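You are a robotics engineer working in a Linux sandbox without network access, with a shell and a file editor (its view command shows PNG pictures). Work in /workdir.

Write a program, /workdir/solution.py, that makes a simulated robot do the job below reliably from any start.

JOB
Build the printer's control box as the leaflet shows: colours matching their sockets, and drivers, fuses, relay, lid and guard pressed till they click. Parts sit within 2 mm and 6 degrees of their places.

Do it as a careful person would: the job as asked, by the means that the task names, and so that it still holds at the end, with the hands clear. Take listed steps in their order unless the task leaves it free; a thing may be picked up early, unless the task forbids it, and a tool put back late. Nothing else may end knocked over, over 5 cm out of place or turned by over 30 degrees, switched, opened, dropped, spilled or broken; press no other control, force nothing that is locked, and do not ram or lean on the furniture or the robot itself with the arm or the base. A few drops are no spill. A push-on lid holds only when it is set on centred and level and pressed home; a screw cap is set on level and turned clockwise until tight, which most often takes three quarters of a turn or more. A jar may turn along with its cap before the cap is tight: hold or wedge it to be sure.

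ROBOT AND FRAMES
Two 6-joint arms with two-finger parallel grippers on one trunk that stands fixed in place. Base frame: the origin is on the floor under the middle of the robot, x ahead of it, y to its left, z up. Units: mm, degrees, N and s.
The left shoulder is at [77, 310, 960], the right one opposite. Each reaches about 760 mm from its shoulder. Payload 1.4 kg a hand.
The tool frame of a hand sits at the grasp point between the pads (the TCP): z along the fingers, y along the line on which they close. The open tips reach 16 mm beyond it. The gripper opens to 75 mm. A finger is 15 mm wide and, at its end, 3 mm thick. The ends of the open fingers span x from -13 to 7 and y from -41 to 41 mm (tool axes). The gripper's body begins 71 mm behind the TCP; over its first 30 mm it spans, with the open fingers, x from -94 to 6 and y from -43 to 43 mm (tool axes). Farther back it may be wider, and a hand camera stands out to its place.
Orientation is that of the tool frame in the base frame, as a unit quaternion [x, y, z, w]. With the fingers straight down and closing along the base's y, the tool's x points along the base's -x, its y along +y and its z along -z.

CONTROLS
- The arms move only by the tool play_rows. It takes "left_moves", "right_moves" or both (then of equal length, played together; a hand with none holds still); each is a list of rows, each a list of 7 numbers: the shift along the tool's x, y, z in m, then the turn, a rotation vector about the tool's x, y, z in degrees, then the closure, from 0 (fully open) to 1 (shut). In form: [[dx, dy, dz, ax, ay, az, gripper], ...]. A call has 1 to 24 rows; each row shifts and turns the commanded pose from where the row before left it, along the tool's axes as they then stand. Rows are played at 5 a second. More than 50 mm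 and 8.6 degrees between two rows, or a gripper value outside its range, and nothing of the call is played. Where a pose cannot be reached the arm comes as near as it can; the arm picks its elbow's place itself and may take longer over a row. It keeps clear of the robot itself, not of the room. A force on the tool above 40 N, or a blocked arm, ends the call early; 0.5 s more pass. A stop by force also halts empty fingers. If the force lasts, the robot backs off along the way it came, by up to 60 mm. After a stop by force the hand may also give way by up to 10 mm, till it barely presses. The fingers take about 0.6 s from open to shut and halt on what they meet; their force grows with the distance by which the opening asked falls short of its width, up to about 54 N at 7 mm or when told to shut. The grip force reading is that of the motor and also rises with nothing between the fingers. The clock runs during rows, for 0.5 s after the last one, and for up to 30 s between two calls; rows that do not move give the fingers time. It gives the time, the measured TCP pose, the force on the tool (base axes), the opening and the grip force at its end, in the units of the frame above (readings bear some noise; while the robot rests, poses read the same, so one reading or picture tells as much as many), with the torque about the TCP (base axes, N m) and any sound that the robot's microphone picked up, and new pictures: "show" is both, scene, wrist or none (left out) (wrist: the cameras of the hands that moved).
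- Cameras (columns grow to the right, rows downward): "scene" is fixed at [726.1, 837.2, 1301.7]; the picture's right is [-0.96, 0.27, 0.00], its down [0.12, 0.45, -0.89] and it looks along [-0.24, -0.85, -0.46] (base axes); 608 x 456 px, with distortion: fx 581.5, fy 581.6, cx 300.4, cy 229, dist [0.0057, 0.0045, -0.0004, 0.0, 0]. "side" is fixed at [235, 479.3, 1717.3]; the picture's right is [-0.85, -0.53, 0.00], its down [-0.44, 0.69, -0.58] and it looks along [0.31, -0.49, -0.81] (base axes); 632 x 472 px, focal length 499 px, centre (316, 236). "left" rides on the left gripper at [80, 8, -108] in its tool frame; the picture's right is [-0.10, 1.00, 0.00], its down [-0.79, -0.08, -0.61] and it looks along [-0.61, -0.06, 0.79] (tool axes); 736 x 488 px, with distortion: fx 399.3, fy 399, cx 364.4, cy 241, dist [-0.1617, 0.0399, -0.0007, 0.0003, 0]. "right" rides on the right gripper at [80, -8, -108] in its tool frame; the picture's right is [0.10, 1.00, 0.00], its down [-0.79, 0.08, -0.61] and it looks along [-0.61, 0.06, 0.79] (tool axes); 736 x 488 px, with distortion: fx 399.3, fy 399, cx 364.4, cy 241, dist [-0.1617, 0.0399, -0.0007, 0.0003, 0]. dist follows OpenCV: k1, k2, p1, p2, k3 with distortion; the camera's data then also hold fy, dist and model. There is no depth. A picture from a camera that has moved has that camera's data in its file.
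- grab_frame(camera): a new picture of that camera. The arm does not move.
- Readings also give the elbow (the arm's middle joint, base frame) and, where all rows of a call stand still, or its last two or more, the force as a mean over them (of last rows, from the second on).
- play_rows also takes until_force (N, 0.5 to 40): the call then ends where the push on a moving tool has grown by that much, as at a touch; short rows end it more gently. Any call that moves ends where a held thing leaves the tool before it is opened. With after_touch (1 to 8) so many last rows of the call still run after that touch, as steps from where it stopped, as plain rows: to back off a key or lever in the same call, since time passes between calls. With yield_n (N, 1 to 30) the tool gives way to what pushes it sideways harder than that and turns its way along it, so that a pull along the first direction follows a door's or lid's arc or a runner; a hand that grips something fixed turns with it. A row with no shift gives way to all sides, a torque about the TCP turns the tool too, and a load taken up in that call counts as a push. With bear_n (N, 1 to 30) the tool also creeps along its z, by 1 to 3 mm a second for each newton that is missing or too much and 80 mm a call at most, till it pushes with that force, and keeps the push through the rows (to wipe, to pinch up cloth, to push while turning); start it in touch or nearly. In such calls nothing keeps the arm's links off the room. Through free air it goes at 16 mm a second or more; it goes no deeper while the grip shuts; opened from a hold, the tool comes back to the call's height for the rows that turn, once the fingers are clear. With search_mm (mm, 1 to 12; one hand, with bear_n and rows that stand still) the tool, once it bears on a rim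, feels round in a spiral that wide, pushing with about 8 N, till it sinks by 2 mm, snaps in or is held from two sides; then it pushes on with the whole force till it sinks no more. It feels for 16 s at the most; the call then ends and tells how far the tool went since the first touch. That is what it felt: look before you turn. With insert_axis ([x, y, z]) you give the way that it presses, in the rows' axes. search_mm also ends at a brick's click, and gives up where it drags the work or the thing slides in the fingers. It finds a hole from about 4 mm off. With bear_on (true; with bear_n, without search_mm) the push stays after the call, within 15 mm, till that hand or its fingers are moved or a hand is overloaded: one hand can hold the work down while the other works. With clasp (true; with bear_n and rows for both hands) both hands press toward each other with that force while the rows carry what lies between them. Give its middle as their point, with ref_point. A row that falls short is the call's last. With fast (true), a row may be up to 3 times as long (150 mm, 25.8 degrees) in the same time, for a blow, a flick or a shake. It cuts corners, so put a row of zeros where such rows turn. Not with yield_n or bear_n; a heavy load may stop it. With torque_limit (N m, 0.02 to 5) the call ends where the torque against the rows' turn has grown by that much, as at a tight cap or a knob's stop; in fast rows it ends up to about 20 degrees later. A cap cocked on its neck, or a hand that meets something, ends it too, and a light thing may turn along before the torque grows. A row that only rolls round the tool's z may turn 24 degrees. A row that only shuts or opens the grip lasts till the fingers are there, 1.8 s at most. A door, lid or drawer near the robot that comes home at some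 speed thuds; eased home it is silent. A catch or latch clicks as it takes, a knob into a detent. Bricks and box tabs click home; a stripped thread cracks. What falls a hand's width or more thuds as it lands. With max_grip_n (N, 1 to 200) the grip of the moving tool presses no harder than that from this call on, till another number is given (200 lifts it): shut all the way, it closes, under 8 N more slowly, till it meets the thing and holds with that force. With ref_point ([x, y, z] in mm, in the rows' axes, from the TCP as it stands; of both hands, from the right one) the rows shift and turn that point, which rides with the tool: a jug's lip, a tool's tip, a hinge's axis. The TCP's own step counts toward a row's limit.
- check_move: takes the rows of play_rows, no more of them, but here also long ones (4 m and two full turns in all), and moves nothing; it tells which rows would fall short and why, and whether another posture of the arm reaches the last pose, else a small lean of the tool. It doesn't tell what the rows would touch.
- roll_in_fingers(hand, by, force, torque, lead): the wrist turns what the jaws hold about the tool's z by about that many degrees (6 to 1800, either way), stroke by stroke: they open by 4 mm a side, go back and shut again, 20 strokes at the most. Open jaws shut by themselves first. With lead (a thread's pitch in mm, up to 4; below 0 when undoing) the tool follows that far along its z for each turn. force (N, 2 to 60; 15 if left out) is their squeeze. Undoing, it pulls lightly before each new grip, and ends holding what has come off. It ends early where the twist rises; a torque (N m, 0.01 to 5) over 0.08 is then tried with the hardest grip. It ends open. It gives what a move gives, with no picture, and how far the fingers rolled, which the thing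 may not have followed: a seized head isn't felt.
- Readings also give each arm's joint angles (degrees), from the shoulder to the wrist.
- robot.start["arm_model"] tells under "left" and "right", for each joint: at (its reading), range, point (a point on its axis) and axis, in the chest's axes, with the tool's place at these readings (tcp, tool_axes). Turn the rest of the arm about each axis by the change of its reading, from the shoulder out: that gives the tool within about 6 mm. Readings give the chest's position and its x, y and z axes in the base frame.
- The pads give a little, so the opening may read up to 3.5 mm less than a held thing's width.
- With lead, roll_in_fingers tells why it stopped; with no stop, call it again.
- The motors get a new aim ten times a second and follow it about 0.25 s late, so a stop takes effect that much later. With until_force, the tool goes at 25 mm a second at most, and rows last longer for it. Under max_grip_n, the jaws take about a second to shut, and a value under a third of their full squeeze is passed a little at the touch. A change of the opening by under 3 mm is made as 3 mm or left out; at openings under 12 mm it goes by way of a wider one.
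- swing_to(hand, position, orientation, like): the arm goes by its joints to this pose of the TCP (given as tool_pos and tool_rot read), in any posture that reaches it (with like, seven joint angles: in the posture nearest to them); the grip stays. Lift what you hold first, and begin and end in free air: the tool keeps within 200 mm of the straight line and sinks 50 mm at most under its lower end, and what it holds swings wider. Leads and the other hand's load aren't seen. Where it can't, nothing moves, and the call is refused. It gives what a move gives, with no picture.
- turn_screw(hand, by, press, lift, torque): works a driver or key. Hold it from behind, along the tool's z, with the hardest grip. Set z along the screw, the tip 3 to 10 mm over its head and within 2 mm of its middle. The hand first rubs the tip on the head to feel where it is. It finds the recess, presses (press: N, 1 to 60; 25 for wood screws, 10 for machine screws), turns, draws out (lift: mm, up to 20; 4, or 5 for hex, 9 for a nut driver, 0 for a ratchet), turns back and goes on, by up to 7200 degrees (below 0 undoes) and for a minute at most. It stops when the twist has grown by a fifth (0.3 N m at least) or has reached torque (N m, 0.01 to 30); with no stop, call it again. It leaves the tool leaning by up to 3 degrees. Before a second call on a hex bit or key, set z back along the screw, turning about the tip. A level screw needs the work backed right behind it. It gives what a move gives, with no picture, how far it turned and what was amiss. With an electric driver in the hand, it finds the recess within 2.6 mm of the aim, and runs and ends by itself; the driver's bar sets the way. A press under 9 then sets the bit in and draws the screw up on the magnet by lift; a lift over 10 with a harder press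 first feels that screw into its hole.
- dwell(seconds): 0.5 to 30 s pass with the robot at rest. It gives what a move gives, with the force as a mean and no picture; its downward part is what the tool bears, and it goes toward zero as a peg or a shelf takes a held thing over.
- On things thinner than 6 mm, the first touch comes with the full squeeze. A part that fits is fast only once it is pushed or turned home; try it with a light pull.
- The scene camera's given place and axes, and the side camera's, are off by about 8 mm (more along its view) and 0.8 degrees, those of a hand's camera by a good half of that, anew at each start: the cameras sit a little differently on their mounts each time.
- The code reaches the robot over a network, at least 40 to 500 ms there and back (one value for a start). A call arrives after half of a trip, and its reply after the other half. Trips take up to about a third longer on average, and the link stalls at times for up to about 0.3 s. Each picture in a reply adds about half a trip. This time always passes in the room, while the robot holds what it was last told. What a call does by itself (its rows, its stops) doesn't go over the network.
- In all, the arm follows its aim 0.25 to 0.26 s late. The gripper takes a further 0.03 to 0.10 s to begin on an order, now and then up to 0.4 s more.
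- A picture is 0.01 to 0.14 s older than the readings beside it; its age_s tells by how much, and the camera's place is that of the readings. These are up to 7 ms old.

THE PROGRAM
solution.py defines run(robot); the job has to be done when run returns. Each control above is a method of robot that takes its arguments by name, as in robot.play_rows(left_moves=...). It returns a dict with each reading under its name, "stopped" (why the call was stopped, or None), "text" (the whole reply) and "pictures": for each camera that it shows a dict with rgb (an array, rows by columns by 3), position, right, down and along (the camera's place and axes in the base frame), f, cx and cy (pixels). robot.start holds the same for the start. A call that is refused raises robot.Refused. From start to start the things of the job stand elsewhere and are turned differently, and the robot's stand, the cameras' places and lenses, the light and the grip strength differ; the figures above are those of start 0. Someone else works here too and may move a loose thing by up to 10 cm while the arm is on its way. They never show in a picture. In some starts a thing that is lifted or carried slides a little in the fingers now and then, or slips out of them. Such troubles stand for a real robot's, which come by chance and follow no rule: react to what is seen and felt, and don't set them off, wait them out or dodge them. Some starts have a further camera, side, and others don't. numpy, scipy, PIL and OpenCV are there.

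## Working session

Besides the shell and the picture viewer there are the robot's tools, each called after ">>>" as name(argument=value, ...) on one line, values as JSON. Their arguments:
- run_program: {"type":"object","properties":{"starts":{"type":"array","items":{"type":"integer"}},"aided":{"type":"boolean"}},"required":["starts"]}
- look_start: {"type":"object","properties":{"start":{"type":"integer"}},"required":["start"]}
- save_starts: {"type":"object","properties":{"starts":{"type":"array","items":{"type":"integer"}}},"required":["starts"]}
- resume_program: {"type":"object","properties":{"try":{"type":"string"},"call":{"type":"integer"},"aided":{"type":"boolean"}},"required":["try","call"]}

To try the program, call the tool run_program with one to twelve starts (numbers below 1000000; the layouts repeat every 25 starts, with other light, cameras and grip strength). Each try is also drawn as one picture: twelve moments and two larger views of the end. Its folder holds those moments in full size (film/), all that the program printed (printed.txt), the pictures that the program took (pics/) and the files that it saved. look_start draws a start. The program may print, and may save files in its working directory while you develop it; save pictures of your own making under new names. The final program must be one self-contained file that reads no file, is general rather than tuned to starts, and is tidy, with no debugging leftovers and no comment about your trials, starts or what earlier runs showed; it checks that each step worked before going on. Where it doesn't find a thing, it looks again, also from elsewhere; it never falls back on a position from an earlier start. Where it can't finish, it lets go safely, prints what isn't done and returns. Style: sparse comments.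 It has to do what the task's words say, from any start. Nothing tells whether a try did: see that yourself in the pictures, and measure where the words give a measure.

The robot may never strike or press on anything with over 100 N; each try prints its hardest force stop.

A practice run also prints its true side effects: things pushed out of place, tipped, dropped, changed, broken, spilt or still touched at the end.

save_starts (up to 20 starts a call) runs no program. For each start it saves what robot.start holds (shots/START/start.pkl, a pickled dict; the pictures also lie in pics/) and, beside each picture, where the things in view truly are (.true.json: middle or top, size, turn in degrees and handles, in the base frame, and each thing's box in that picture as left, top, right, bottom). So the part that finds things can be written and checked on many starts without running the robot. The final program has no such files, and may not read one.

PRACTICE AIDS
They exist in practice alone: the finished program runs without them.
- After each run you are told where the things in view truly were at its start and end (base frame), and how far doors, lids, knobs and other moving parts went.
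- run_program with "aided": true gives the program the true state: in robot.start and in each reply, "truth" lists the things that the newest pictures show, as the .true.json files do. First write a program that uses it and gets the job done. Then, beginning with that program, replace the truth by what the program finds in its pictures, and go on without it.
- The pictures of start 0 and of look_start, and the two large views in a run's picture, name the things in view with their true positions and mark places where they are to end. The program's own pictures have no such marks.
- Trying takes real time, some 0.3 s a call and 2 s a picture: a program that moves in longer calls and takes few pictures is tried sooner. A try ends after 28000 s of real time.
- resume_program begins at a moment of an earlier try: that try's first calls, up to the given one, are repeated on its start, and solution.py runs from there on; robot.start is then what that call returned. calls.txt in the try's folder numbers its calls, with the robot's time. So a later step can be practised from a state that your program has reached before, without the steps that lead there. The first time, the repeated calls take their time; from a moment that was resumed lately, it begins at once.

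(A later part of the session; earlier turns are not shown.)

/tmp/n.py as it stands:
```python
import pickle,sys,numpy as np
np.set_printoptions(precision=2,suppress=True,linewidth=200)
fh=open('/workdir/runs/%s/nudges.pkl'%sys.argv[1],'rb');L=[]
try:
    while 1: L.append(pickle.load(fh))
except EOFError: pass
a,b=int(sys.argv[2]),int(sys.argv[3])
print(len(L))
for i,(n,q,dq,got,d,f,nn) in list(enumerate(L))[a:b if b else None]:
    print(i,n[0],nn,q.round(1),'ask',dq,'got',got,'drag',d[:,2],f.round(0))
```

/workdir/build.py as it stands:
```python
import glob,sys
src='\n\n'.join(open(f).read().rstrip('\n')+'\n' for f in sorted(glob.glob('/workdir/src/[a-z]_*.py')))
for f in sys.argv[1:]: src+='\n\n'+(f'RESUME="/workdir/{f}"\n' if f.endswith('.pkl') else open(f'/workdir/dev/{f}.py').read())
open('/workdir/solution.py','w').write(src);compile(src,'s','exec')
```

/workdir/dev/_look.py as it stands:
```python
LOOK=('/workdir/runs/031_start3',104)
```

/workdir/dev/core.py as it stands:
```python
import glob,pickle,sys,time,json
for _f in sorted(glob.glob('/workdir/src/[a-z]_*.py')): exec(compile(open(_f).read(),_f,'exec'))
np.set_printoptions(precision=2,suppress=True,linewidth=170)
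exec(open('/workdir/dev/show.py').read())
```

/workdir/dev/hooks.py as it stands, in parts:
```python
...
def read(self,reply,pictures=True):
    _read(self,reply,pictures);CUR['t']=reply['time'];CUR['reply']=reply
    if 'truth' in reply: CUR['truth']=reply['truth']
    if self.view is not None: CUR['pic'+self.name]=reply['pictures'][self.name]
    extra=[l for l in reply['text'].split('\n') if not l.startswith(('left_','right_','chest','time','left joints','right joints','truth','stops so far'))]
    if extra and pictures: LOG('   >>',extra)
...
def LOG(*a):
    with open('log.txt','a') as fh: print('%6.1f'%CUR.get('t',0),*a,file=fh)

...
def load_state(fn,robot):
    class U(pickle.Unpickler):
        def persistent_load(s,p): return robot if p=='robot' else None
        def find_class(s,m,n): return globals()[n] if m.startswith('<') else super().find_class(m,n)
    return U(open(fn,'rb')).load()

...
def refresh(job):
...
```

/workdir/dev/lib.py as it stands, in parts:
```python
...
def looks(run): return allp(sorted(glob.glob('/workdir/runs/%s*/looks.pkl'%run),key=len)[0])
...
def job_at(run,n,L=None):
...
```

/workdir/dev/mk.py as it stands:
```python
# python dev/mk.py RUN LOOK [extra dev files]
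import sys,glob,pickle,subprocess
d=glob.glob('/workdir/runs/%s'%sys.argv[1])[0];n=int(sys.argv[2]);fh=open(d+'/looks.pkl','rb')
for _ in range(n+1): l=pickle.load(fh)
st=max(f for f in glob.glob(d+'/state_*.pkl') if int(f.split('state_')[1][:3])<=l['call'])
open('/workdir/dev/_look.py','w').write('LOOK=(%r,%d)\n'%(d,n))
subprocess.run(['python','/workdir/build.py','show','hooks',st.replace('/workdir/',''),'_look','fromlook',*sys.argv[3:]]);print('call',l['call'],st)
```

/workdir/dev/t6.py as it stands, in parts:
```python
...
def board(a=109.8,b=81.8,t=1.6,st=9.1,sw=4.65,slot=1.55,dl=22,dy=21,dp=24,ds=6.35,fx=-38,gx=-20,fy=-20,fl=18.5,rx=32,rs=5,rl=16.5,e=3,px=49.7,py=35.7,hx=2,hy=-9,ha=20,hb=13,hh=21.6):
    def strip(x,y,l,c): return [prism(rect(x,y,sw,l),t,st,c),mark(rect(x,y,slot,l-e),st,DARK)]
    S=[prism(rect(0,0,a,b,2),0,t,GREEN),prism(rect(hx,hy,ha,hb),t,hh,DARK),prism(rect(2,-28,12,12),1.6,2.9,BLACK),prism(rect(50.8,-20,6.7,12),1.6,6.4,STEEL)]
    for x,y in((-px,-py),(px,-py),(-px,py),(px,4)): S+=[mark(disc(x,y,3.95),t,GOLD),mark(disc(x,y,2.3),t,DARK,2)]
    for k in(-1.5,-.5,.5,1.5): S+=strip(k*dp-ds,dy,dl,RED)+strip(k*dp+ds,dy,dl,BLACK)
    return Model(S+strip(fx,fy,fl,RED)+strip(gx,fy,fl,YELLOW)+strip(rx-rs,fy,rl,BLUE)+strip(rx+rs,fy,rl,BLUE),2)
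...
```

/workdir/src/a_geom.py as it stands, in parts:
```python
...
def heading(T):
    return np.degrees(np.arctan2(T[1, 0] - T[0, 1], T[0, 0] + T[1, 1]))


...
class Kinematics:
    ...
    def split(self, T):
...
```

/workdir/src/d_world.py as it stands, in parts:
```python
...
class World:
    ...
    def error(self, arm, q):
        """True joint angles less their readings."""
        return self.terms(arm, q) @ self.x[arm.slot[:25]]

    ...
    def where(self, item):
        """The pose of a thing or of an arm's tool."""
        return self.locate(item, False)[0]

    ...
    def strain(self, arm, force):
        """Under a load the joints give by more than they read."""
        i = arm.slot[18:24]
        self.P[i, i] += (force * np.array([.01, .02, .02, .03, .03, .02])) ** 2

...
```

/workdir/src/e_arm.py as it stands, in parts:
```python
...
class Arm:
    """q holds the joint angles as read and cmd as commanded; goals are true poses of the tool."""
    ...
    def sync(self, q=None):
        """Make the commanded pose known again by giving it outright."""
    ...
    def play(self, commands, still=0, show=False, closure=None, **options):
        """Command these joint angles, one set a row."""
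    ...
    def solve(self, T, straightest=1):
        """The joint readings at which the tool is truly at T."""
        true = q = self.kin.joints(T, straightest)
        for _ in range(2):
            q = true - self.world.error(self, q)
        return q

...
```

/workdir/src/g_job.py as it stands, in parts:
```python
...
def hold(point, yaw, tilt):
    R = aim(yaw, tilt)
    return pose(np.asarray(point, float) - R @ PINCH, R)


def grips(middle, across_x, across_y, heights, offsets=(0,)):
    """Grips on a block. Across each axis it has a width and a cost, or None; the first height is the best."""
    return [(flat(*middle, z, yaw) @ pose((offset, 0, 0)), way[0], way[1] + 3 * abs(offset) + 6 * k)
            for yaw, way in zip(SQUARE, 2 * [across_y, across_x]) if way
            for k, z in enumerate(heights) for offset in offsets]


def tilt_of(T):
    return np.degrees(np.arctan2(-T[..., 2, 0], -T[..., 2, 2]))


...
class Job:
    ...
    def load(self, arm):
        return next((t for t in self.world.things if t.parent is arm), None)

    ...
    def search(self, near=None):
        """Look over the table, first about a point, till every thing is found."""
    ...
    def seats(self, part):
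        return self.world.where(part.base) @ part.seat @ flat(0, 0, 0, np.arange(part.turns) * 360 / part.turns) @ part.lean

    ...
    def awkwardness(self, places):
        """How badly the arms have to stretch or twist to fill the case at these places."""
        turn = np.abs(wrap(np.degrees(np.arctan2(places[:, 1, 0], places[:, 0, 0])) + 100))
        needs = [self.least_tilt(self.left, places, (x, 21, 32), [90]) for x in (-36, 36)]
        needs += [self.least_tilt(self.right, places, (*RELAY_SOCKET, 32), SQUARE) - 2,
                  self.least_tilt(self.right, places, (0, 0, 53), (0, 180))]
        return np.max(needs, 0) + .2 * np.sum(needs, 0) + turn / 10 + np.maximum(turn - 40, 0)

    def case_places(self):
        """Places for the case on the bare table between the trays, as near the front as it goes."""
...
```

```bash
cd /workdir && python /tmp/n.py 040_start26 76 146 | cut -c1-175; sed -n 176,214p runs/040_start26/log.txt | cut -c1-170
```

```text
175
76 l 2 [32.8 61.3 49.7 66.1 98.7 59.8] ask [ 0.    0.2  -0.22  0.    0.   -0.19] got [ 0.03  0.31 -0.44  0.06  0.08  0.02] drag [-0.03 -0.07] [-2.  2. -1.]
77 l 3 [32.9 61.6 49.3 66.2 98.8 59.8] ask [ 0.   -0.1   0.18  0.    0.    0.  ] got [ 0.    0.04 -0.07  0.35 -0.01 -0.08] drag [-0.03 -0.18] [-0.  0.  0.]
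78 l 4 [32.9 61.6 49.2 66.5 98.7 59.7] ask [ 0.    0.09 -0.22  0.    0.    0.  ] got [-0.02  0.48 -1.31  0.35  0.01  0.06] drag [ 0.1  -0.18] [-2.  2. -1.]
79 l 5 [32.8 62.1 47.9 66.9 98.8 59.8] ask [ 0.   -0.18  0.65  0.    0.    0.  ] got [ 0.07 -0.12 -0.45  0.67  0.08  0.07] drag [ 0.1  -0.38] [-4.  3.  0.]
80 l 6 [32.9 62.  47.4 67.5 98.8 59.8] ask [ 0.    0.37  0.23  0.   -0.1  -0.18] got [ 0.    0.85 -0.4   0.43 -0.27 -0.18] drag [ 0.3  -0.38] [-2.  2. -1.]
81 l 7 [32.9 62.8 47.  68.  98.6 59.7] ask [ 0.   -0.17  0.    0.    0.17 -0.1 ] got [-0.03  0.03 -0.79  0.42  0.01 -0.03] drag [ 0.5  -0.38] [-2.  1. -1.]
82 l 8 [32.9 62.9 46.3 68.4 98.6 59.6] ask [0.   0.   0.26 0.   0.15 0.  ] got [ 0.04 -0.2  -0.61  0.41  0.41 -0.  ] drag [ 0.5  -0.38] [-2.  2. -1.]
83 l 9 [32.9 62.7 45.7 68.8 99.  59.6] ask [ 0.    0.5   0.34  0.   -0.24  0.  ] got [-0.01  0.13  0.8   0.04 -0.19  0.04] drag [ 0.7  -0.38] [-3.  2. -1.]
84 l 10 [32.9 62.8 46.5 68.8 98.8 59.7] ask [ 0.    0.14  0.   -0.38  0.    0.13] got [ 0.01  0.12 -0.44  0.01  0.02  0.23] drag [ 0.5  -0.38] [-4.  3. -0.]
85 l 1 [32.9 63.  45.8 68.9 98.7 59.9] ask [ 0.    0.22  0.    0.    0.17 -0.41] got [ 0.05  0.12 -0.02  0.06  0.41 -0.33] drag [ 0.3  -0.23] [-3.  2. -1.]
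86 l 2 [33.  63.1 45.8 69.  99.1 59.6] ask [ 0.    0.1   0.    0.   -0.17  0.15] got [ 0.01  0.23 -0.93  0.65 -0.07  0.37] drag [ 0.3  -0.23] [-4.  3. -1.]
87 l 3 [33.  63.4 44.9 69.6 99.1 60. ] ask [ 0.    0.33  0.    0.   -0.09 -0.41] got [-0.04  0.66  0.06  0.06 -0.19 -0.34] drag [ 0.3  -0.23] [-1.  1. -1.]
88 l 4 [32.9 64.  44.9 69.7 98.9 59.6] ask [ 0.   -0.31 -0.1   0.    0.09  0.12] got [ 0.06  0.14 -1.43  0.17  0.2   0.22] drag [ 0.3  -0.23] [ 3. -1.  0.]
89 l 5 [33.  64.2 43.5 69.9 99.1 59.8] ask [ 0.   -0.38  1.13  0.    0.    0.  ] got [-0.03 -0.19  0.48  0.34 -0.19 -0.22] drag [ 0.3  -0.43] [-4.  2. -1.]
90 l 6 [33.  64.  44.  70.2 98.9 59.6] ask [0.   0.   0.18 0.   0.13 0.16] got [-0.    0.11 -0.22  0.22  0.09  0.37] drag [ 0.5  -0.43] [-3.  3.  0.]
91 l 7 [33.  64.1 43.8 70.4 99.  60. ] ask [ 0.    0.14  0.    0.    0.   -0.51] got [ 0.02  0.31 -0.41  0.24 -0.01 -0.33] drag [ 0.7  -0.43] [-1.  2. -0.]
92 l 8 [33.  64.4 43.4 70.6 99.  59.7] ask [0.   0.   0.15 0.   0.   0.  ] got [ 0.01  0.1  -0.28  0.5  -0.01 -0.08] drag [ 0.7  -0.43] [-4.  3. -0.]
93 l 9 [33.  64.5 43.1 71.1 99.  59.6] ask [ 0.    0.06  0.   -0.18  0.07  0.16] got [ 0.04  0.32 -0.98  0.43  0.09  0.13] drag [ 0.8  -0.43] [-3.  1. -0.]
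94 l 10 [33.  64.8 42.1 71.6 99.  59.7] ask [0.   0.16 0.13 0.   0.07 0.  ] got [-0.04  0.18  0.09  0.29  0.07  0.01] drag [ 0.8  -0.43] [ 1. -0.  0.]
95 l 11 [33.  65.  42.2 71.9 99.1 59.7] ask [ 0.    0.    0.   -0.28  0.    0.  ] got [-0.   -0.05 -0.01 -0.19 -0.08 -0.02] drag [ 0.8  -0.43] [-3.  3. -0.]
96 l 12 [33.  65.  42.2 71.7 99.  59.7] ask [0.   0.   0.   0.   0.08 0.34] got [-0.01 -0.22 -0.29  0.19  0.01  0.22] drag [ 0.8  -0.43] [-4.  3. -0.]
97 l 13 [33.  64.7 41.9 71.9 99.  59.9] ask [0.  0.4 0.  0.  0.  0. ] got [ 0.01  0.68 -0.98  0.46 -0.    0.03] drag [ 0.8  -0.43] [-0. -1. -0.]
98 l 14 [33.  65.4 40.9 72.3 99.  59.9] ask [ 0.    0.08  0.24  0.    0.   -0.27] got [-0.04  0.14 -0.94  0.6  -0.   -0.42] drag [ 0.8  -0.43] [-1.  0.  0.]
99 l 1 [33.  65.7 39.7 73.1 99.1 59.6] ask [ 0.    0.    1.1  -0.56  0.11  0.16] got [-0.04 -0.17  0.93 -0.43  0.15  0.08] drag [ 0.48 -0.26] [-4.  3. -1.]
100 l 2 [33.  65.5 40.7 72.7 99.2 59.7] ask [0.   0.24 0.   0.   0.   0.2 ] got [ 0.05 -0.03 -1.69  1.01 -0.06  0.22] drag [ 0.57 -0.26] [-5.  4. -1.]
101 l 3 [33.  65.5 39.  73.7 99.1 59.9] ask [ 0.    0.46  1.29 -0.7   0.   -0.18] got [ 0.03  0.69  0.51 -0.47  0.06 -0.02] drag [ 0.57 -0.26] [-4.  3. -1.]
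102 l 4 [33.1 66.2 39.5 73.2 99.2 59.9] ask [ 0.    0.    0.39  0.    0.   -0.15] got [-0.01  0.25 -1.75  1.18  0.01 -0.03] drag [ 0.77 -0.26] [-1.  1. -1.]
103 l 5 [33.  66.4 37.7 74.4 99.2 59.9] ask [ 0.    0.    1.53 -0.72  0.   -0.11] got [ 0.02 -0.01  0.32 -0.06  0.07 -0.1 ] drag [ 0.8  -0.26] [-4.  3. -1.]
104 l 6 [33.1 66.4 38.  74.3 99.3 59.8] ask [ 0.    0.    1.27 -0.72  0.    0.  ] got [ 0.04 -0.12  0.01 -0.14 -0.07  0.02] drag [ 0.8  -0.26] [-4.  3. -1.]
105 l 7 [33.1 66.3 38.1 74.2 99.2 59.8] ask [0.   0.51 0.44 0.   0.15 0.  ] got [-0.02  0.68  0.5   0.2   0.05 -0.02] drag [ 0.8  -0.26] [-4.  2.  0.]
106 l 8 [33.1 67.  38.6 74.4 99.3 59.8] ask [ 0.   -0.19  0.   -0.27  0.09  0.11] got [ 0.04  0.03 -1.22 -0.17  0.12  0.29] drag [ 0.77 -0.26] [-1.  0.  0.]
107 l 9 [33.1 67.  37.3 74.2 99.4 60. ] ask [ 0.   -0.15  1.07  0.    0.   -0.29] got [-0.03  0.09 -0.17  0.69 -0.02 -0.45] drag [ 0.77 -0.26] [ 2. -1.  1.]
108 l 10 [33.1 67.1 37.2 74.9 99.4 59.6] ask [0.   0.24 0.25 0.   0.   0.22] got [-0.    0.32  0.11 -0.09 -0.01  0.14] drag [ 0.8  -0.26] [-4.  3. -1.]
109 l 11 [33.1 67.4 37.3 74.8 99.3 59.7] ask [ 0.   -0.11  0.23  0.    0.    0.  ] got [-0.03 -0.02  0.45  0.13 -0.09  0.02] drag [ 0.8  -0.26] [-2.  0. -1.]
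110 l 12 [33.1 67.4 37.7 75.  99.2 59.8] ask [ 0.   -0.2   0.   -0.28  0.11  0.12] got [ 0.01  0.19 -3.13  1.02  0.05  0.33] drag [ 0.69 -0.26] [-4.  3. -0.]
111 l 13 [33.1 67.6 34.6 76.  99.3 60.1] ask [ 0.    0.49  1.28  0.    0.   -0.43] got [-0.01  1.18  0.51  0.54  0.11 -0.64] drag [ 0.69 -0.26] [-3.  2. -1.]
112 l 14 [33.1 68.8 35.1 76.5 99.4 59.4] ask [ 0.   -0.29  0.    0.    0.    0.72] got [-0.    0.17 -4.37  1.64 -0.1   0.6 ] drag [ 0.8  -0.26] [-2.  1.  1.]
113 l 1 [32.9 60.6 50.1 66.  98.2 59.5] ask [-0.43  0.84 -0.45  0.    0.3   0.  ] got [-0.13  0.82 -0.97  0.28  0.16  0.02] drag [ 0.48 -0.16] [-3.  1.  0.]
114 l 2 [32.8 61.4 49.1 66.2 98.3 59.5] ask [-0.47  0.2   0.15  0.    0.    0.  ] got [-0.28  0.45 -0.11  0.2  -0.09 -0.1 ] drag [ 0.48 -0.36] [-2.  2. -1.]
115 l 3 [32.5 61.8 49.  66.4 98.2 59.4] ask [ 0.   -0.15  0.    0.    0.8   0.23] got [ 0.17 -0.13 -0.36  0.28  0.9   0.13] drag [ 0.61 -0.36] [-3.  2.  0.]
116 l 1 [32.7 61.8 48.6 66.7 99.1 59.6] ask [ 0.    0.08  0.11  0.   -0.4   0.  ] got [ 0.02 -0.04 -0.39  0.36 -0.54 -0.05] drag [ 0.37 -0.21] [-5.  4.  0.]
117 l 2 [32.7 61.7 48.2 67.  98.6 59.6] ask [0.   0.37 0.   0.   0.15 0.  ] got [ 0.03  0.36 -0.53  0.41  0.08 -0.06] drag [ 0.57 -0.21] [-4.  3. -1.]
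118 l 3 [32.8 62.1 47.7 67.4 98.7 59.5] ask [0.   0.26 0.   0.   0.08 0.11] got [ 0.04  0.1  -0.92  0.44  0.09  0.23] drag [ 0.57 -0.21] [0. 0. 0.]
119 l 4 [32.8 62.2 46.8 67.9 98.8 59.7] ask [ 0.    0.42  0.37  0.    0.   -0.1 ] got [ 0.02  0.68 -0.18  0.47 -0.02 -0.02] drag [ 0.57 -0.21] [-2.  2. -0.]
120 l 5 [32.8 62.9 46.6 68.4 98.7 59.7] ask [ 0.    0.07 -0.12  0.    0.   -0.12] got [-0.02 -0.35 -0.21 -0.02 -0.07 -0.17] drag [ 0.77 -0.21] [-5.  3. -1.]
121 l 6 [32.8 62.5 46.4 68.3 98.7 59.6] ask [0.   0.39 0.15 0.   0.1  0.11] got [0.02 0.2  0.23 0.17 0.07 0.28] drag [ 0.77 -0.26] [-3.  3. -0.]
122 l 7 [32.8 62.7 46.6 68.5 98.7 59.8] ask [ 0.    0.3  -0.3   0.    0.   -0.18] got [ 0.01  0.9  -1.35  0.54  0.08  0.02] drag [ 0.73 -0.26] [-3.  2.  0.]
123 l 8 [32.8 63.6 45.3 69.  98.8 59.9] ask [ 0.   -0.23  0.29  0.    0.   -0.14] got [ 0.05 -0.   -0.27  0.69  0.07  0.08] drag [ 0.73 -0.46] [-3.  3.  1.]
124 l 9 [32.9 63.6 45.  69.7 98.9 59.9] ask [ 0.    0.    0.   -0.26 -0.09 -0.21] got [-0.08  0.05 -0.2   0.03 -0.25 -0.33] drag [ 0.8  -0.46] [-4.  3. -2.]
125 l 10 [32.8 63.7 44.8 69.8 98.6 59.6] ask [ 0.    0.2  -0.22  0.    0.12  0.  ] got [ 0.05  0.74 -1.42  0.61  0.08  0.05] drag [ 0.8  -0.46] [-1.  1.  1.]
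126 l 11 [32.9 64.4 43.4 70.4 98.7 59.6] ask [ 0.   -0.12  0.35  0.    0.07  0.  ] got [ 0.01 -0.29  1.19 -0.41  0.15 -0.07] drag [ 0.8 -0.6] [-2.  2. -0.]
127 l 12 [32.9 64.1 44.5 70.  98.9 59.6] ask [ 0.   -0.11 -0.26  0.   -0.08  0.14] got [ 0.05  0.26 -0.71  0.37 -0.08  0.04] drag [ 0.6 -0.6] [ 1. -1. -0.]
128 l 13 [32.9 64.4 43.8 70.3 98.8 59.6] ask [ 0.   -0.15  0.    0.    0.    0.24] got [-0.02 -0.1   0.18 -0.13 -0.07  0.34] drag [ 0.6 -0.6] [ 2. -1.  0.]
129 l 14 [32.9 64.3 44.  70.2 98.7 60. ] ask [ 0.   -0.14  0.    0.    0.09 -0.07] got [ 0.05 -0.06 -0.89  0.31  0.18 -0.  ] drag [ 0.6 -0.6] [ 2. -1.  1.]
130 l 1 [33.  64.4 42.9 70.7 98.8 60. ] ask [ 0.    0.16  0.4   0.    0.18 -0.3 ] got [-0.07 -0.12 -0.32  0.28  0.04 -0.15] drag [ 0.36 -0.36] [-4.  3.  0.]
131 l 2 [32.9 64.2 42.5 71.  98.8 59.9] ask [ 0.    0.46  0.35  0.    0.11 -0.16] got [ 0.03  0.55 -1.84  1.21  0.08  0.02] drag [ 0.56 -0.36] [-3.  2. -0.]
132 l 3 [32.9 64.8 40.7 72.2 98.9 59.9] ask [ 0.    0.72  0.51  0.    0.   -0.24] got [ 0.02  0.89 -0.75  0.66  0.14 -0.4 ] drag [ 0.76 -0.36] [-4.  3. -0.]
133 l 4 [32.9 65.7 39.9 72.9 99.  59.5] ask [ 0.    0.3   0.29  0.   -0.1   0.21] got [-0.02  0.5   0.3  -0.05 -0.1   0.27] drag [ 0.8  -0.36] [-1.  1. -0.]
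134 l 5 [32.9 66.2 40.3 72.8 98.9 59.8] ask [ 0.   -0.2   0.    0.    0.   -0.12] got [-0.    0.18 -0.94  0.59  0.   -0.02] drag [ 0.79 -0.36] [-3.  2.  0.]
135 l 6 [32.9 66.4 39.3 73.4 98.9 59.8] ask [ 0.   -0.46  1.07 -0.66  0.    0.  ] got [ 0.04 -0.    0.18 -0.09  0.08  0.05] drag [ 0.79 -0.36] [-1.  1. -0.]
136 l 7 [33.  66.4 39.5 73.3 99.  59.8] ask [ 0.    0.    0.    0.   -0.08 -0.27] got [ 0.01 -0.15 -1.52  1.08 -0.23 -0.25] drag [ 0.8  -0.36] [-5.  3. -1.]
137 l 8 [33.  66.2 38.  74.4 98.8 59.6] ask [ 0.    0.87  0.    0.    0.17 -0.07] got [ 0.02  1.64 -2.08  1.08  0.31 -0.15] drag [ 0.8  -0.36] [-2.  1. -1.]
138 l 9 [33.  67.9 35.9 75.5 99.1 59.4] ask [ 0.    0.    0.49  0.   -0.07  0.27] got [ 0.01 -0.32 -1.34  0.79 -0.06  0.28] drag [ 0.8  -0.36] [-5.  4. -0.]
139 l 10 [33.  67.5 34.6 76.3 99.  59.7] ask [0.   0.83 0.75 0.   0.   0.  ] got [ 0.04  0.89 -0.45  0.47  0.06  0.12] drag [ 0.8  -0.36] [-5.  2. -1.]
140 l 11 [33.1 68.4 34.1 76.7 99.1 59.8] ask [0.   0.31 0.45 0.   0.07 0.  ] got [-0.01  0.69 -0.68  0.81  0.14 -0.05] drag [ 0.8  -0.36] [-4.  3. -0.]
141 l 12 [33.1 69.1 33.4 77.5 99.2 59.7] ask [ 0.    0.25 -0.14  0.   -0.08  0.  ] got [-0.04  0.32 -1.62  0.64 -0.15  0.02] drag [ 0.8  -0.36] [-1.  0.  0.]
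142 l 13 [33.  69.4 31.8 78.2 99.1 59.8] ask [ 0.    0.4   0.5   0.    0.   -0.12] got [-0.02  1.57 -2.71  1.7   0.07 -0.09] drag [ 0.8  -0.56] [-4.  2. -0.]
143 l 14 [33.  71.  29.1 79.9 99.2 59.7] ask [0.   0.15 0.48 0.   0.   0.  ] got [-0.02  2.4  -4.54  2.46 -0.01 -0.1 ] drag [ 0.8  -0.56] [ 2. -1. -0.]
144 l 1 [33.  73.9 25.5 82.1 99.1 59.6] ask [ 0.   -1.41  1.25 -0.67  0.1   0.12] got [ 0.02 -0.84 -2.35 -0.02  0.32  0.34] drag [ 0.48 -0.34] [-3.  2.  1.]
145 l 2 [33.  73.  23.2 82.1 99.5 59.9] ask [ 0.   -0.15  2.5   0.   -0.2  -0.22] got [ 0.03  1.05 -2.21  1.04 -0.25 -0.34] drag [ 0.68 -0.34] [-2.  2.  1.]
 560.7  took driver 4 11.1 [ 0.01  0.04 -0.45 -0.13 -0.1   0.  ]
 566.2   look078 l driver 4 0.67,s0 n124
 566.2       + board 0.59,s1 n464
 569.0   look079 l driver 4 0.73,s0 n115
 569.0       + board 0.57,s2 n471
 577.1   creep True 5
 577.9   look080 l driver 4 0.67,s0 n117
 577.9       + board 0.57,s3 n434
 579.6   creep True 1
 580.4   look081 l driver 4 0.71,s0 n116
 580.4       + board 0.57,s0 n448
 595.2   creep True 10
 596.0   look082 l driver 4 0.71,s0 n124
 596.0       + board 0.58,s2 n444
 616.4   creep False 14
 617.2   look083 l driver 4 0.71,s0 n127
 617.2       + board 0.54,s0/0.55,s0 n448
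 641.1   creep False 14
 641.9   look084 l driver 4 0.68,s0 n127
 641.9       + board 0.51,s1/0.52,s1 n429
 641.9  lined driver 4 [-0.  0.] [11.57  6.27 27.29 -8.    4.66  0.39]
 645.1   sink [8.74 4.83 8.17] [-1.77  1.2   0.48]
 647.3   look085 l case 0.69,s19 n168; board 0.52,s4/0.52,s0 n433
 651.2   look086 l driver 4 0.71,s0 n123
 651.2       + board 0.58,s3 n467
 656.8   creep True 3
 657.6   look087 l driver 4 0.69,s0 n123
 657.6       + board 0.57,s3 n433
 677.7   creep False 14
 678.5   look088 l driver 4 0.70,s0 n129
 678.5       + board 0.54,s0/0.54,s0 n453
 701.0   creep False 14
 701.9   look089 l driver 4 0.72,s0 n122
 701.9       + board 0.50,s1/0.51,s0 n453
 711.9   creep False 5
 715.1   look090 l driver 4 0.65,s0 n110
 715.1       + board 0.24,s6/0.26,s3/0.54,s9 n454
 715.1 TROUBLE a pose is out of reach
 720.2   look091 l driver 4 0.77,s0 n122
```

```bash
cd /workdir && cat > dev/tr.py <<'E'
_sync=Arm.sync
Arm.sync=lambda *a:None
def trial(job):
    Arm.sync=_sync
    arm=job.left
    fh=open(LOOK[0]+'/nudges.pkl','rb')
    for _ in range(99): n=pickle.load(fh)
    arm.cmd=n[1]+n[2];arm.closure=1
    def probe(tag):
        out=[]
        for k in range(5):
            q=arm.q;arm.play([q+[0,0,0,0,0,1.2*(-1)**k]]*2+[q],1);out.append((arm.q-q)[1:4].round(2))
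        print(tag,arm.q.round(1),*out,arm.force)
    print('cmd',arm.cmd,'q',arm.q,arm.force)
    probe('before')
    q=arm.q;arm.sync(arm.cmd);print('sync moved',arm.q-q,arm.force)
    probe('after')
    probe('after')
    raise SystemExit
E
python dev/mk.py 040_start26 83 tr
```

```text
call 235 /workdir/runs/040_start26/state_190_driver4.pkl
```

>>> resume_program(try="040_start26", call=235)

```text
start 26: the program ran to its end; ended at 640 s after 16 calls; force stops 0; side effects: cb driver3 is still touched; picture: runs/042_start26/film.png
truly, at the start (base frame, mm): controller case middle [472.0, 55.0, 761.0], turned 102.0 degrees; main board middle [465.0, 253.0, 765.0], turned -93.0 degrees; case fan middle [420.0, -242.0, 759.0], turned -91.0 degrees; stepper driver middle [437.0, 394.0, 765.0], turned -93.0 degrees; stepper driver middle [435.0, 352.0, 765.0], turned -93.0 degrees; stepper driver middle [501.0, 391.0, 765.0], turned -93.0 degrees; stepper driver middle [500.0, 349.0, 765.0], turned -93.0 degrees; blade fuse middle [439.0, 442.0, 764.0], turned -93.0 degrees; blade fuse middle [504.0, 439.0, 764.0], turned -93.0 degrees; relay middle [458.0, -344.0, 762.0], turned 104.0 degrees; case lid middle [453.0, -110.0, 781.0], turned 126.0 degrees; fan guard middle [467.0, -410.0, 754.0], turned -113.0 degrees; lid tray middle [461.0, -205.0, 754.0], turned -91.0 degrees; board tray middle [464.0, 331.0, 755.0], turned -93.0 degrees; soldering iron middle [725.0, -190.0, 789.0], turned -90.0 degrees; battery cell middle [610.0, 540.0, 759.0], turned 0.0 degrees
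truly, at the end (base frame, mm): controller case middle [429.0, 54.0, 761.0], turned -60.0 degrees; main board middle [428.0, 55.0, 772.0], turned -60.0 degrees; case fan middle [420.0, -242.0, 759.0], turned -91.0 degrees; stepper driver middle [429.0, 96.0, 776.0], turned -60.0 degrees; stepper driver middle [441.0, 75.0, 776.0], turned -60.0 degrees; stepper driver middle [453.0, 54.0, 776.0], turned -60.0 degrees; stepper driver middle [471.0, 29.0, 805.0], turned -59.0 degrees; blade fuse middle [439.0, 442.0, 764.0], turned -93.0 degrees; blade fuse middle [504.0, 439.0, 764.0], turned -93.0 degrees; relay middle [458.0, -344.0, 762.0], turned 104.0 degrees; case lid middle [453.0, -110.0, 781.0], turned 126.0 degrees; fan guard middle [467.0, -410.0, 754.0], turned -113.0 degrees; lid tray middle [461.0, -205.0, 754.0], turned -91.0 degrees; soldering iron cord middle [706.0, -128.0, 756.0]; red lead middle [483.0, -470.0, 752.0]; soldering iron middle [725.0, -190.0, 789.0], turned -90.0 degrees
truly, parts that move: brass insert slides from 0 (shut) to 3 (open) mm: 0 at the start, 0 to 0 on the way, 0 at the end
cmd [32.99 65.51 41.16 72.34 99.05 59.67] q [33.01 65.68 39.74 73.09 99.06 59.63] [-0.85  0.71  0.  ]
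before [33.  65.5 32.6 77.  99.2 60.3] [-0.24 -1.25  0.76] [ 0.06 -0.64  0.34] [-0.25 -1.86  0.83] [-0.26 -1.75  0.87] [ 0.53 -1.6   1.09] [ 1.3 -1.9  0.7]
sync moved [-0.09  0.01  2.31 -1.03 -0.05 -0.13] [-0.4 -0.1 -0.5]
after [32.9 65.9 36.6 75.5 99.1 60.6] [ 0.45  0.55 -0.01] [ 0.    0.86 -0.37] [-0.13  0.2  -0.07] [ 0.27 -0.06  0.11] [-0.27  0.05 -0.09] [ 2.4 -1.6  1.9]
after [32.9 66.  37.2 75.5 99.1 60.8] [-0.05  0.21  0.01] [ 0.01  0.41 -0.19] [ 0.08 -0.52  0.31] [ 0.07  0.7  -0.22] [ 0.07 -0.14  0.08] [ 1.4  0.1 -0.1]
```

```bash
cd /workdir && cat dev/t63.py && timeout 500 python dev/t63.py 037 040 2>&1 | tail -30; grep -n "PLAN case" runs/040_start26/log.txt runs/040_start34/log.txt | cut -c1-220
```

```text
exec(open('/workdir/dev/lib.py').read())
exec(open('/workdir/dev/hooks.py').read());LOG=lambda *a:None;CUR['dt']=0
import re,time
for d in sorted(glob.glob('/workdir/runs/0[34]*_*')):
    run=d.split('/')[-1]
    if run[:3] not in sys.argv[1:]: continue
    txt=open(d+'/log.txt').read();out=[]
    for key in ('driver1','driver4'):
        j=refresh(load_state(glob.glob(d+'/state_*_%s.pkl'%key)[0],None))
        T=j.world.where(j.case);pl=j.case_places();c=j.awkwardness(pl);k=c.argmin()
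        out.append('now %4.1f min %4.1f yaw %4.0f best %4.0f'%(j.awkwardness(T[None])[0],c[k],heading(T),heading(pl[k])))
    print(run,*out,re.search(r'PLAN driver 4 .*?tilt (-?\d+ -?\d+) \[.*?\] (\[.*?\])',txt).groups(),sep=' | ')
037_start0 | now 35.4 min 95.4 yaw  -90 best  -90 | now 35.4 min 95.4 yaw  -90 best  -90 | ('39 31', '[ 47.  60.  57.  35. 115.  38.]')
037_start10 | now 12.6 min 43.0 yaw  -90 best  -90 | now 12.6 min 43.0 yaw  -90 best  -90 | ('24 15', '[ 47.  60.  55.  54. 102.  43.]')
037_start11 | now  3.4 min 45.0 yaw  -90 best  -98 | now  3.4 min 45.0 yaw  -90 best  -98 | ('15 6', '[38. 60. 55. 60. 96. 40.]')
037_start12 | now  2.2 min 23.8 yaw  -98 best  -90 | now  2.3 min 23.8 yaw  -97 best  -90 | ('15 6', '[47. 60. 56. 59. 96. 43.]')
037_start13 | now  7.8 min 44.2 yaw  -90 best  -90 | now  7.7 min 44.2 yaw  -91 best  -90 | ('21 12', '[ 44.  59.  57.  54. 100.  43.]')
037_start15 | now 20.2 min 55.9 yaw  -90 best  -98 | now 20.2 min 55.9 yaw  -90 best  -98 | ('12 4', '[31. 51. 73. 54. 94. 36.]')
037_start16 | now 34.2 min 83.8 yaw  -90 best  -98 | now 34.2 min 83.8 yaw  -90 best  -98 | ('39 30', '[ 50.  61.  55.  37. 113.  43.]')
037_start17 | now  2.3 min 24.2 yaw  -97 best  -98 | now  2.3 min 24.2 yaw  -97 best  -98 | ('12 3', '[41. 51. 74. 53. 91. 33.]')
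037_start18 | now 28.1 min 91.0 yaw  -91 best  -98 | now 28.1 min 91.4 yaw  -91 best  -90 | ('30 21', '[ 37.  61.  55.  49. 103.  33.]')
037_start9 | now  6.2 min 45.3 yaw  -90 best -105 | now  6.2 min 43.3 yaw  -90 best -105 | ('17 9', '[39. 59. 58. 57. 98. 39.]')
040_start25 | now 33.4 min 95.4 yaw  -90 best  -90 | now 33.4 min 95.4 yaw  -90 best  -90 | ('38 30', '[ 47.  60.  58.  35. 114.  38.]')
Traceback (most recent call last):
  File "/workdir/dev/t63.py", line 10, in <module>
    T=j.world.where(j.case);pl=j.case_places();c=j.awkwardness(pl);k=c.argmin()
                                                                     ~~~~~~~~^^
ValueError: attempt to get argmin of an empty sequence
runs/040_start26/log.txt:54: 228.9 PLAN case left w 3.0 tilt 5 6 [23. 53. 73. 47. 95. 33.] [  43.   58.   64.   58.   86. -110.] to [419.  52. 750.] yaw -60 up 1.00 cpu 0.1
runs/040_start34/log.txt:35: 145.9 PLAN case left w 3.0 tilt 6 6 [ 33.  57.  66.  59.  96. 108.] [29. 49. 82. 44. 93. 22.] to [419.  30. 750.] yaw -98 up 1.00 cpu 0.1
```

```bash
cd /workdir && cat > dev/t65.py <<'E'
exec(open('/workdir/dev/lib.py').read())
exec(open('/workdir/dev/hooks.py').read());LOG=lambda *a:None;CUR['dt']=0
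import re,time
for d in sorted(glob.glob('/workdir/runs/0[34]*_*')):
    run=d.split('/')[-1]
    if run[:3] not in sys.argv[1:]: continue
    txt=open(d+'/log.txt').read();out=[]
    j=refresh(load_state(glob.glob(d+'/state_*_driver1.pkl')[0],None))
    j.board.T=None;j.board.parent=None
    T=j.world.where(j.case);pl=j.case_places();c=j.awkwardness(pl);k=c.argmin()
    print(run,'now %4.1f min %4.1f yaw %4.0f best %4.0f'%(j.awkwardness(T[None])[0],c[k],heading(T),heading(pl[k])),T[:2,3].round(),pl[k][:2,3].round(),len(re.findall('PLAN case',txt)),re.search(r'PLAN driver 4 .*?tilt (-?\d+ -?\d+) \[.*?\] (\[.*?\])',txt).groups(),sep=' | ')
E
timeout 550 python dev/t65.py 037 040 2>&1 | tail -30
```

```text
037_start0 | now 35.4 min 33.4 yaw  -90 best  -90 | [464. -25.] | [465. -22.] | 2 | ('39 31', '[ 47.  60.  57.  35. 115.  38.]')
037_start10 | now 12.6 min 12.6 yaw  -90 best  -90 | [386. -25.] | [385. -28.] | 1 | ('24 15', '[ 47.  60.  55.  54. 102.  43.]')
037_start11 | now  3.4 min  5.8 yaw  -90 best  -90 | [401.  33.] | [404.  25.] | 1 | ('15 6', '[38. 60. 55. 60. 96. 40.]')
037_start12 | now  2.2 min -0.2 yaw  -98 best  -98 | [353. -16.] | [354. -12.] | 1 | ('15 6', '[47. 60. 56. 59. 96. 43.]')
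037_start13 | now  7.8 min 10.2 yaw  -90 best  -90 | [397.  -0.] | [399.  -4.] | 1 | ('21 12', '[ 44.  59.  57.  54. 100.  43.]')
037_start15 | now 20.2 min 20.2 yaw  -90 best  -90 | [395.  96.] | [398.  93.] | 1 | ('12 4', '[31. 51. 73. 54. 94. 36.]')
037_start16 | now 34.2 min 34.2 yaw  -90 best  -90 | [444. -44.] | [446. -44.] | 1 | ('39 30', '[ 50.  61.  55.  37. 113.  43.]')
037_start17 | now  2.3 min -0.2 yaw  -97 best  -98 | [361.  52.] | [361.  28.] | 1 | ('12 3', '[41. 51. 74. 53. 91. 33.]')
037_start18 | now 28.1 min 27.8 yaw  -91 best  -90 | [468.  25.] | [467.  21.] | 1 | ('30 21', '[ 37.  61.  55.  49. 103.  33.]')
037_start9 | now  6.2 min  6.2 yaw  -90 best  -90 | [408.  31.] | [411.  28.] | 1 | ('17 9', '[39. 59. 58. 57. 98. 39.]')
040_start25 | now 33.4 min 33.4 yaw  -90 best  -90 | [461. -19.] | [463. -21.] | 1 | ('38 30', '[ 47.  60.  58.  35. 114.  38.]')
040_start26 | now  3.8 min  2.9 yaw  -60 best  -67 | [418.  54.] | [415.  47.] | 1 | ('15 6', '[33. 61. 54. 62. 99. 60.]')
040_start27 | now 23.4 min 23.4 yaw  -90 best  -90 | [454.  22.] | [456.  25.] | 1 | ('29 21', '[ 38.  59.  59.  48. 105.  34.]')
040_start28 | now -0.2 min -0.2 yaw  -98 best  -98 | [384.  25.] | [385.  22.] | 1 | ('15 6', '[42. 57. 62. 61. 97. 32.]')
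040_start29 | now 23.5 min 21.0 yaw  -89 best  -90 | [454.  26.] | [454.  27.] | 1 | ('27 19', '[ 38.  61.  55.  50. 102.  39.]')
040_start30 | now -0.2 min -0.2 yaw  -98 best  -98 | [349.  58.] | [350.  45.] | 1 | ('9 0', '[41. 51. 74. 53. 91. 35.]')
040_start31 | now  0.6 min  0.6 yaw  -90 best  -90 | [319. -39.] | [319. -51.] | 1 | ('15 7', '[48. 58. 60. 64. 95. 55.]')
040_start32 | now 31.0 min 33.5 yaw  -98 best  -98 | [468. -14.] | [472. -15.] | 1 | ('36 28', '[ 42.  60.  59.  39. 105.  29.]')
040_start33 | now 23.4 min 23.4 yaw  -90 best  -90 | [455.  23.] | [456.  24.] | 1 | ('26 18', '[ 39.  61.  53.  48. 103.  38.]')
040_start34 | now  8.3 min  6.2 yaw  -97 best  -90 | [415.  32.] | [412.  30.] | 1 | ('17 9', '[39. 60. 57. 57. 97. 32.]')
040_start35 | now 12.6 min 12.6 yaw  -90 best  -90 | [383. -25.] | [385. -28.] | 1 | ('24 15', '[ 47.  60.  56.  54. 102.  43.]')
040_start36 | now  3.4 min  3.4 yaw  -90 best  -90 | [401.  31.] | [402.  27.] | 1 | ('15 6', '[38. 60. 55. 60. 96. 41.]')
```

```bash
cd /workdir && cat dev/lib.py; sed -n 214,300p runs/040_start26/log.txt | cut -c1-170 | grep -v "look\|creep"; cat runs/040_start26/printed.txt
```

```text
exec(open('/workdir/dev/core.py').read())
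def looks(run): return allp(sorted(glob.glob('/workdir/runs/%s*/looks.pkl'%run),key=len)[0])
def err(A,B): return untwist(inv(A)@B)*[1,1,1,57.3,57.3,57.3]
class Fake: pass
def allp(fn):
    out=[];fh=open(fn,'rb')
    while 1:
        try: out.append(pickle.load(fh))
        except EOFError: return out
def job_at(run,n,L=None):
    L=L or looks(run);s=int(run.split('start')[1])%25
    r=Fake();r.start=pickle.load(open(f'/workdir/shots/{s}/start.pkl','rb'));j=Job(r);w=j.world;l=L[n]
    w.x=l['x'].copy();a=j.left if l['hand']=='left' else j.right;o=j.right if a is j.left else j.left
    o.q=o.solve(hold((270,np.sign(o.kin.base[1])*400,950),0,0));a.q=l['q'];a.width=l['width'];a.seen_at=a.q
    a.lash=min((-1,0,1),key=lambda k:(setattr(a,'lash',k),np.abs(w.where(a)-l['tool']).max())[1])
    a.mount=inv(l['tool'])@l['cam']@inv(twist(w.x[a.slot[25:]]))
    byname={t.name:t for t in w.things};byname.update(left=j.left,right=j.right)
    for nm,(T,p) in l['things'].items():
        t=byname[nm];t.parent=byname.get(p);t.T=T if p is None else inv(l['cam'] if p in('left','right') else l['things'][p][0])@T
    if 'P' in l: w.P=l['P'].astype(float)
    return j,a,View(l['pic'])
 720.2 PLAN driver 4 None 1 cpu 0.0
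 720.2 PLAN driver 4 left w 12.0 tilt 7 14 [33. 71. 21. 84. 99. 60.] [-14.  39.  98.  33.  80. -60.] to [456. 400. 754.] yaw -135 up 1.00 cpu 0.0
 720.2  took driver 4 11.1 [-0.  0. -0.  0.  0.  0.]
 737.3   sink [-318.59  179.41   -0.39] [-0.67  0.21  3.3 ]
 743.3  set driver 4 [ 3.82 -1.12  0.31 -0.85 -0.5   0.47]
 743.3 PLAN driver 4 None 1 cpu 0.0
 743.3 PLAN driver 4 left w 12.0 tilt 5 6 [-10.  43.  91.  41.  87. -57.] [  3.  45.  87.  41.  88. -44.] to [477. 299. 754.] yaw -135 up 1.00 cpu 0.4
 764.1  took driver 4 11.1 [-0.04 -0.41  0.49 -0.35 -0.04 -0.04]
 773.8   sink [-220.54  148.11   -0.08] [-1.17  0.56  2.89]
 779.8  set driver 4 [ 3.97 -1.15  0.07 -1.02 -1.99 -0.82]
 779.8 PLAN driver 4 None 1 cpu 0.0
 779.8 PLAN driver 4 left w 12.0 tilt 5 6 [  3.  46.  84.  45.  87. -45.] [ 6. 44. 88. 43. 97. 64.] to [475. 239. 754.] yaw -30 up 1.00 cpu 0.3
 803.5  took driver 4 11.2 [-0.24 -0.34 -0.23 -0.16  0.18 -0.13]
 819.3   sink [-168.12  116.06   -1.42] [-2.3   0.78  2.03]
 825.4  set driver 4 [-0.28 -3.62 -0.12 -1.07 -0.33 -0.62]
 825.4 PLAN driver 4 None 1 cpu 0.0
 825.4 PLAN driver 4 left w 12.0 tilt 5 6 [ 6. 44. 88. 43. 96. 63.] [ -4.  44.  89.  45.  86. -96.] to [480. 359. 754.] yaw 180 up 1.00 cpu 0.4
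 842.1  took driver 4 11.1 [-0.04  0.29  0.12 -0.16  0.21 -0.06]
 855.2   sink [-269.69  179.91    2.43] [-0.08  0.12  2.29]
 861.3  set driver 4 [ 3.19  2.16  0.32 -0.97 -0.63 -0.3 ]
 861.3 PLAN driver 4 None 1 cpu 0.0
 861.3 PLAN driver 4 left w 12.0 tilt 5 6 [ -3.  44.  89.  45.  87. -96.] [ 13.  33. 109.  30.  93.  10.] to [396. 222. 754.] yaw -90 up 1.00 cpu 0.6
 886.3  took driver 4 11.1 [-0.07  0.13  0.56  0.79 -0.01 -0.1 ]
 899.1   sink [-194.02   41.15  -13.21] [-0.81  0.7   4.51]
 905.1  set driver 4 [ 2.1  -2.66 -0.47 -0.73 -0.87 -0.81]
Again with the driver 4: a pose is out of reach.
Stopped: there is no way to bring the driver 4 to its place.
Not done: driver 4, red fuse, yellow fuse, relay, lid, fan, guard
t 909.9
```

```bash
cd /workdir && cat > dev/t66.py <<'E'
exec(open('/workdir/dev/lib.py').read())
L=looks('040_start26')
for n in (74,79,84,89,90,93):
    j,a,v=job_at('040_start26',n,L);w=j.world;p=j.drivers[3]
    S=j.seats(p)[0]
    print(n,'seat',S[:3,3].round(1),round(heading(S)),'err',w.error(j.left,np.array([33,61,50,66,99,60.])).round(1))
    for arm in j.arms:
      for g in p.grips[:2]:
        T=S@g[0]@hold((0,0,0),0,np.arange(-15,40,6));print('  ',arm.name,tilt_of(T).round(),arm.solve(T)[:,2].round(),j.strain(arm,T).round())
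E
python dev/t66.py
```

```text
74 seat [454.6  32.5 764.3] -60 err [-0.7 -0.1  1.2  1.9 -1.8  1.7]
   left [-24. -18. -12.  -6.   0.   6.  12.  18.  24.  30.] [13. 13. 13. 34. 46. 54. 61. 67. 72. 76.] [inf inf inf 49. 17.  2.  3.  6.  9. 12.]
   left [-6. -0.  6. 12. 18. 24. 30. 36. 42. 48.] [72. 68. 62. 56. 48. 36. 13. 13. 13. 13.] [17. 17. inf inf inf inf inf inf inf inf]
   right [-24. -18. -12.  -6.   0.   6.  12.  18.  24.  30.] [15. 15. 15. 15. 15. 15. 49. 65. 77. 87.] [inf inf inf inf inf inf 11.  6.  9. 12.]
   right [-6. -0.  6. 12. 18. 24. 30. 36. 42. 48.] [79. 68. 53. 29. 15. 15. 15. 15. 15. 15.] [inf inf inf inf inf inf inf inf inf inf]
79 seat [454.7  32.7 764.4] -60 err [-0.9 -0.1  1.2  1.9 -1.8  1.7]
   left [-24. -18. -12.  -6.   0.   6.  12.  18.  24.  30.] [13. 13. 13. 34. 46. 54. 61. 67. 72. 76.] [inf inf inf 49. 17.  2.  3.  6.  9. 12.]
   left [-6. -0.  6. 12. 18. 24. 30. 36. 42. 48.] [72. 68. 62. 56. 48. 36. 13. 13. 13. 13.] [17. 17. inf inf inf inf inf inf inf inf]
   right [-24. -18. -12.  -6.   0.   6.  12.  18.  24.  30.] [15. 15. 15. 15. 15. 15. 49. 65. 77. 87.] [inf inf inf inf inf inf 11.  6.  9. 12.]
   right [-6. -0.  6. 12. 18. 24. 30. 36. 42. 48.] [79. 68. 53. 29. 15. 15. 15. 15. 15. 15.] [inf inf inf inf inf inf inf inf inf inf]
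84 seat [454.7  32.8 764.4] -60 err [-0.9 -0.1  1.1  1.9 -1.8  1.7]
   left [-24. -18. -12.  -6.   0.   6.  12.  18.  24.  30.] [13. 13. 13. 34. 46. 54. 61. 67. 72. 76.] [inf inf inf 49. 17.  2.  3.  6.  9. 12.]
   left [-6. -0.  6. 12. 18. 24. 30. 36. 42. 48.] [73. 68. 62. 56. 48. 36. 13. 13. 13. 13.] [17. 17. inf inf inf inf inf inf inf inf]
   right [-24. -18. -12.  -6.   0.   6.  12.  18.  24.  30.] [15. 15. 15. 15. 15. 15. 49. 65. 77. 87.] [inf inf inf inf inf inf 11.  6.  9. 12.]
   right [-6. -0.  6. 12. 18. 24. 30. 36. 42. 48.] [79. 68. 53. 29. 15. 15. 15. 15. 15. 15.] [inf inf inf inf inf inf inf inf inf inf]
89 seat [455.9  32.6 763.7] -60 err [-1.   0.1  0.7  2.  -1.7  1.6]
   left [-24. -18. -12.  -6.   0.   6.  12.  18.  24.  30.] [14. 14. 14. 34. 46. 54. 61. 67. 72. 76.] [inf inf inf 50. 17.  2.  3.  6.  9. 12.]
   left [-6. -0.  6. 12. 18. 24. 30. 36. 42. 48.] [73. 68. 63. 56. 48. 36. 14. 14. 14. 14.] [17. 17. inf inf inf inf inf inf inf inf]
   right [-24. -18. -12.  -6.   0.   6.  12.  18.  24.  30.] [15. 15. 15. 15. 15. 15. 49. 65. 77. 87.] [inf inf inf inf inf inf 12.  6.  9. 12.]
   right [-6. -0.  6. 12. 18. 24. 30. 36. 42. 48.] [79. 68. 53. 28. 15. 15. 15. 15. 15. 15.] [inf inf inf inf inf inf inf inf inf inf]
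90 seat [456.   32.6 763.7] -60 err [-0.9  0.2  0.7  2.  -1.7  1.6]
   left [-24. -18. -12.  -6.   0.   6.  12.  18.  24.  30.] [14. 14. 14. 33. 46. 54. 61. 67. 72. 76.] [inf inf inf 51. 17.  2.  3.  6.  9. 12.]
   left [-6. -0.  6. 12. 18. 24. 30. 36. 42. 48.] [73. 68. 63. 56. 47. 36. 14. 14. 14. 14.] [17. 17. inf inf inf inf inf inf inf inf]
   right [-24. -18. -12.  -6.   0.   6.  12.  18.  24.  30.] [15. 15. 15. 15. 15. 15. 49. 65. 77. 87.] [inf inf inf inf inf inf 12.  6.  9. 12.]
   right [-6. -0.  6. 12. 18. 24. 30. 36. 42. 48.] [79. 68. 53. 28. 15. 15. 15. 15. 15. 15.] [inf inf inf inf inf inf inf inf inf inf]
93 seat [455.5  32.9 761.9] -60 err [-0.6  0.1  0.7  2.  -1.8  1.6]
   left [-32. -26. -20. -14.  -8.  -2.   4.  10.  16.  22.] [14. 14. 14. 14. 14. 27. 42. 51. 58. 64.] [inf inf inf inf inf inf 21.  7.  5.  8.]
   left [ 2.  8. 14. 20. 26. 32. 38. 44. 50. 56.] [60. 53. 44. 31. 14. 14. 14. 14. 14. 14.] [17. inf inf inf inf inf inf inf inf inf]
   right [-32. -26. -20. -14.  -8.  -2.   4.  10.  16.  22.] [15. 15. 15. 15. 15. 15. 15. 43. 61. 74.] [inf inf inf inf inf inf inf 20.  5.  8.]
   right [ 2.  8. 14. 20. 26. 32. 38. 44. 50. 56.] [64. 48. 15. 15. 15. 15. 15. 15. 15. 15.] [inf inf inf inf inf inf inf inf inf inf]
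```

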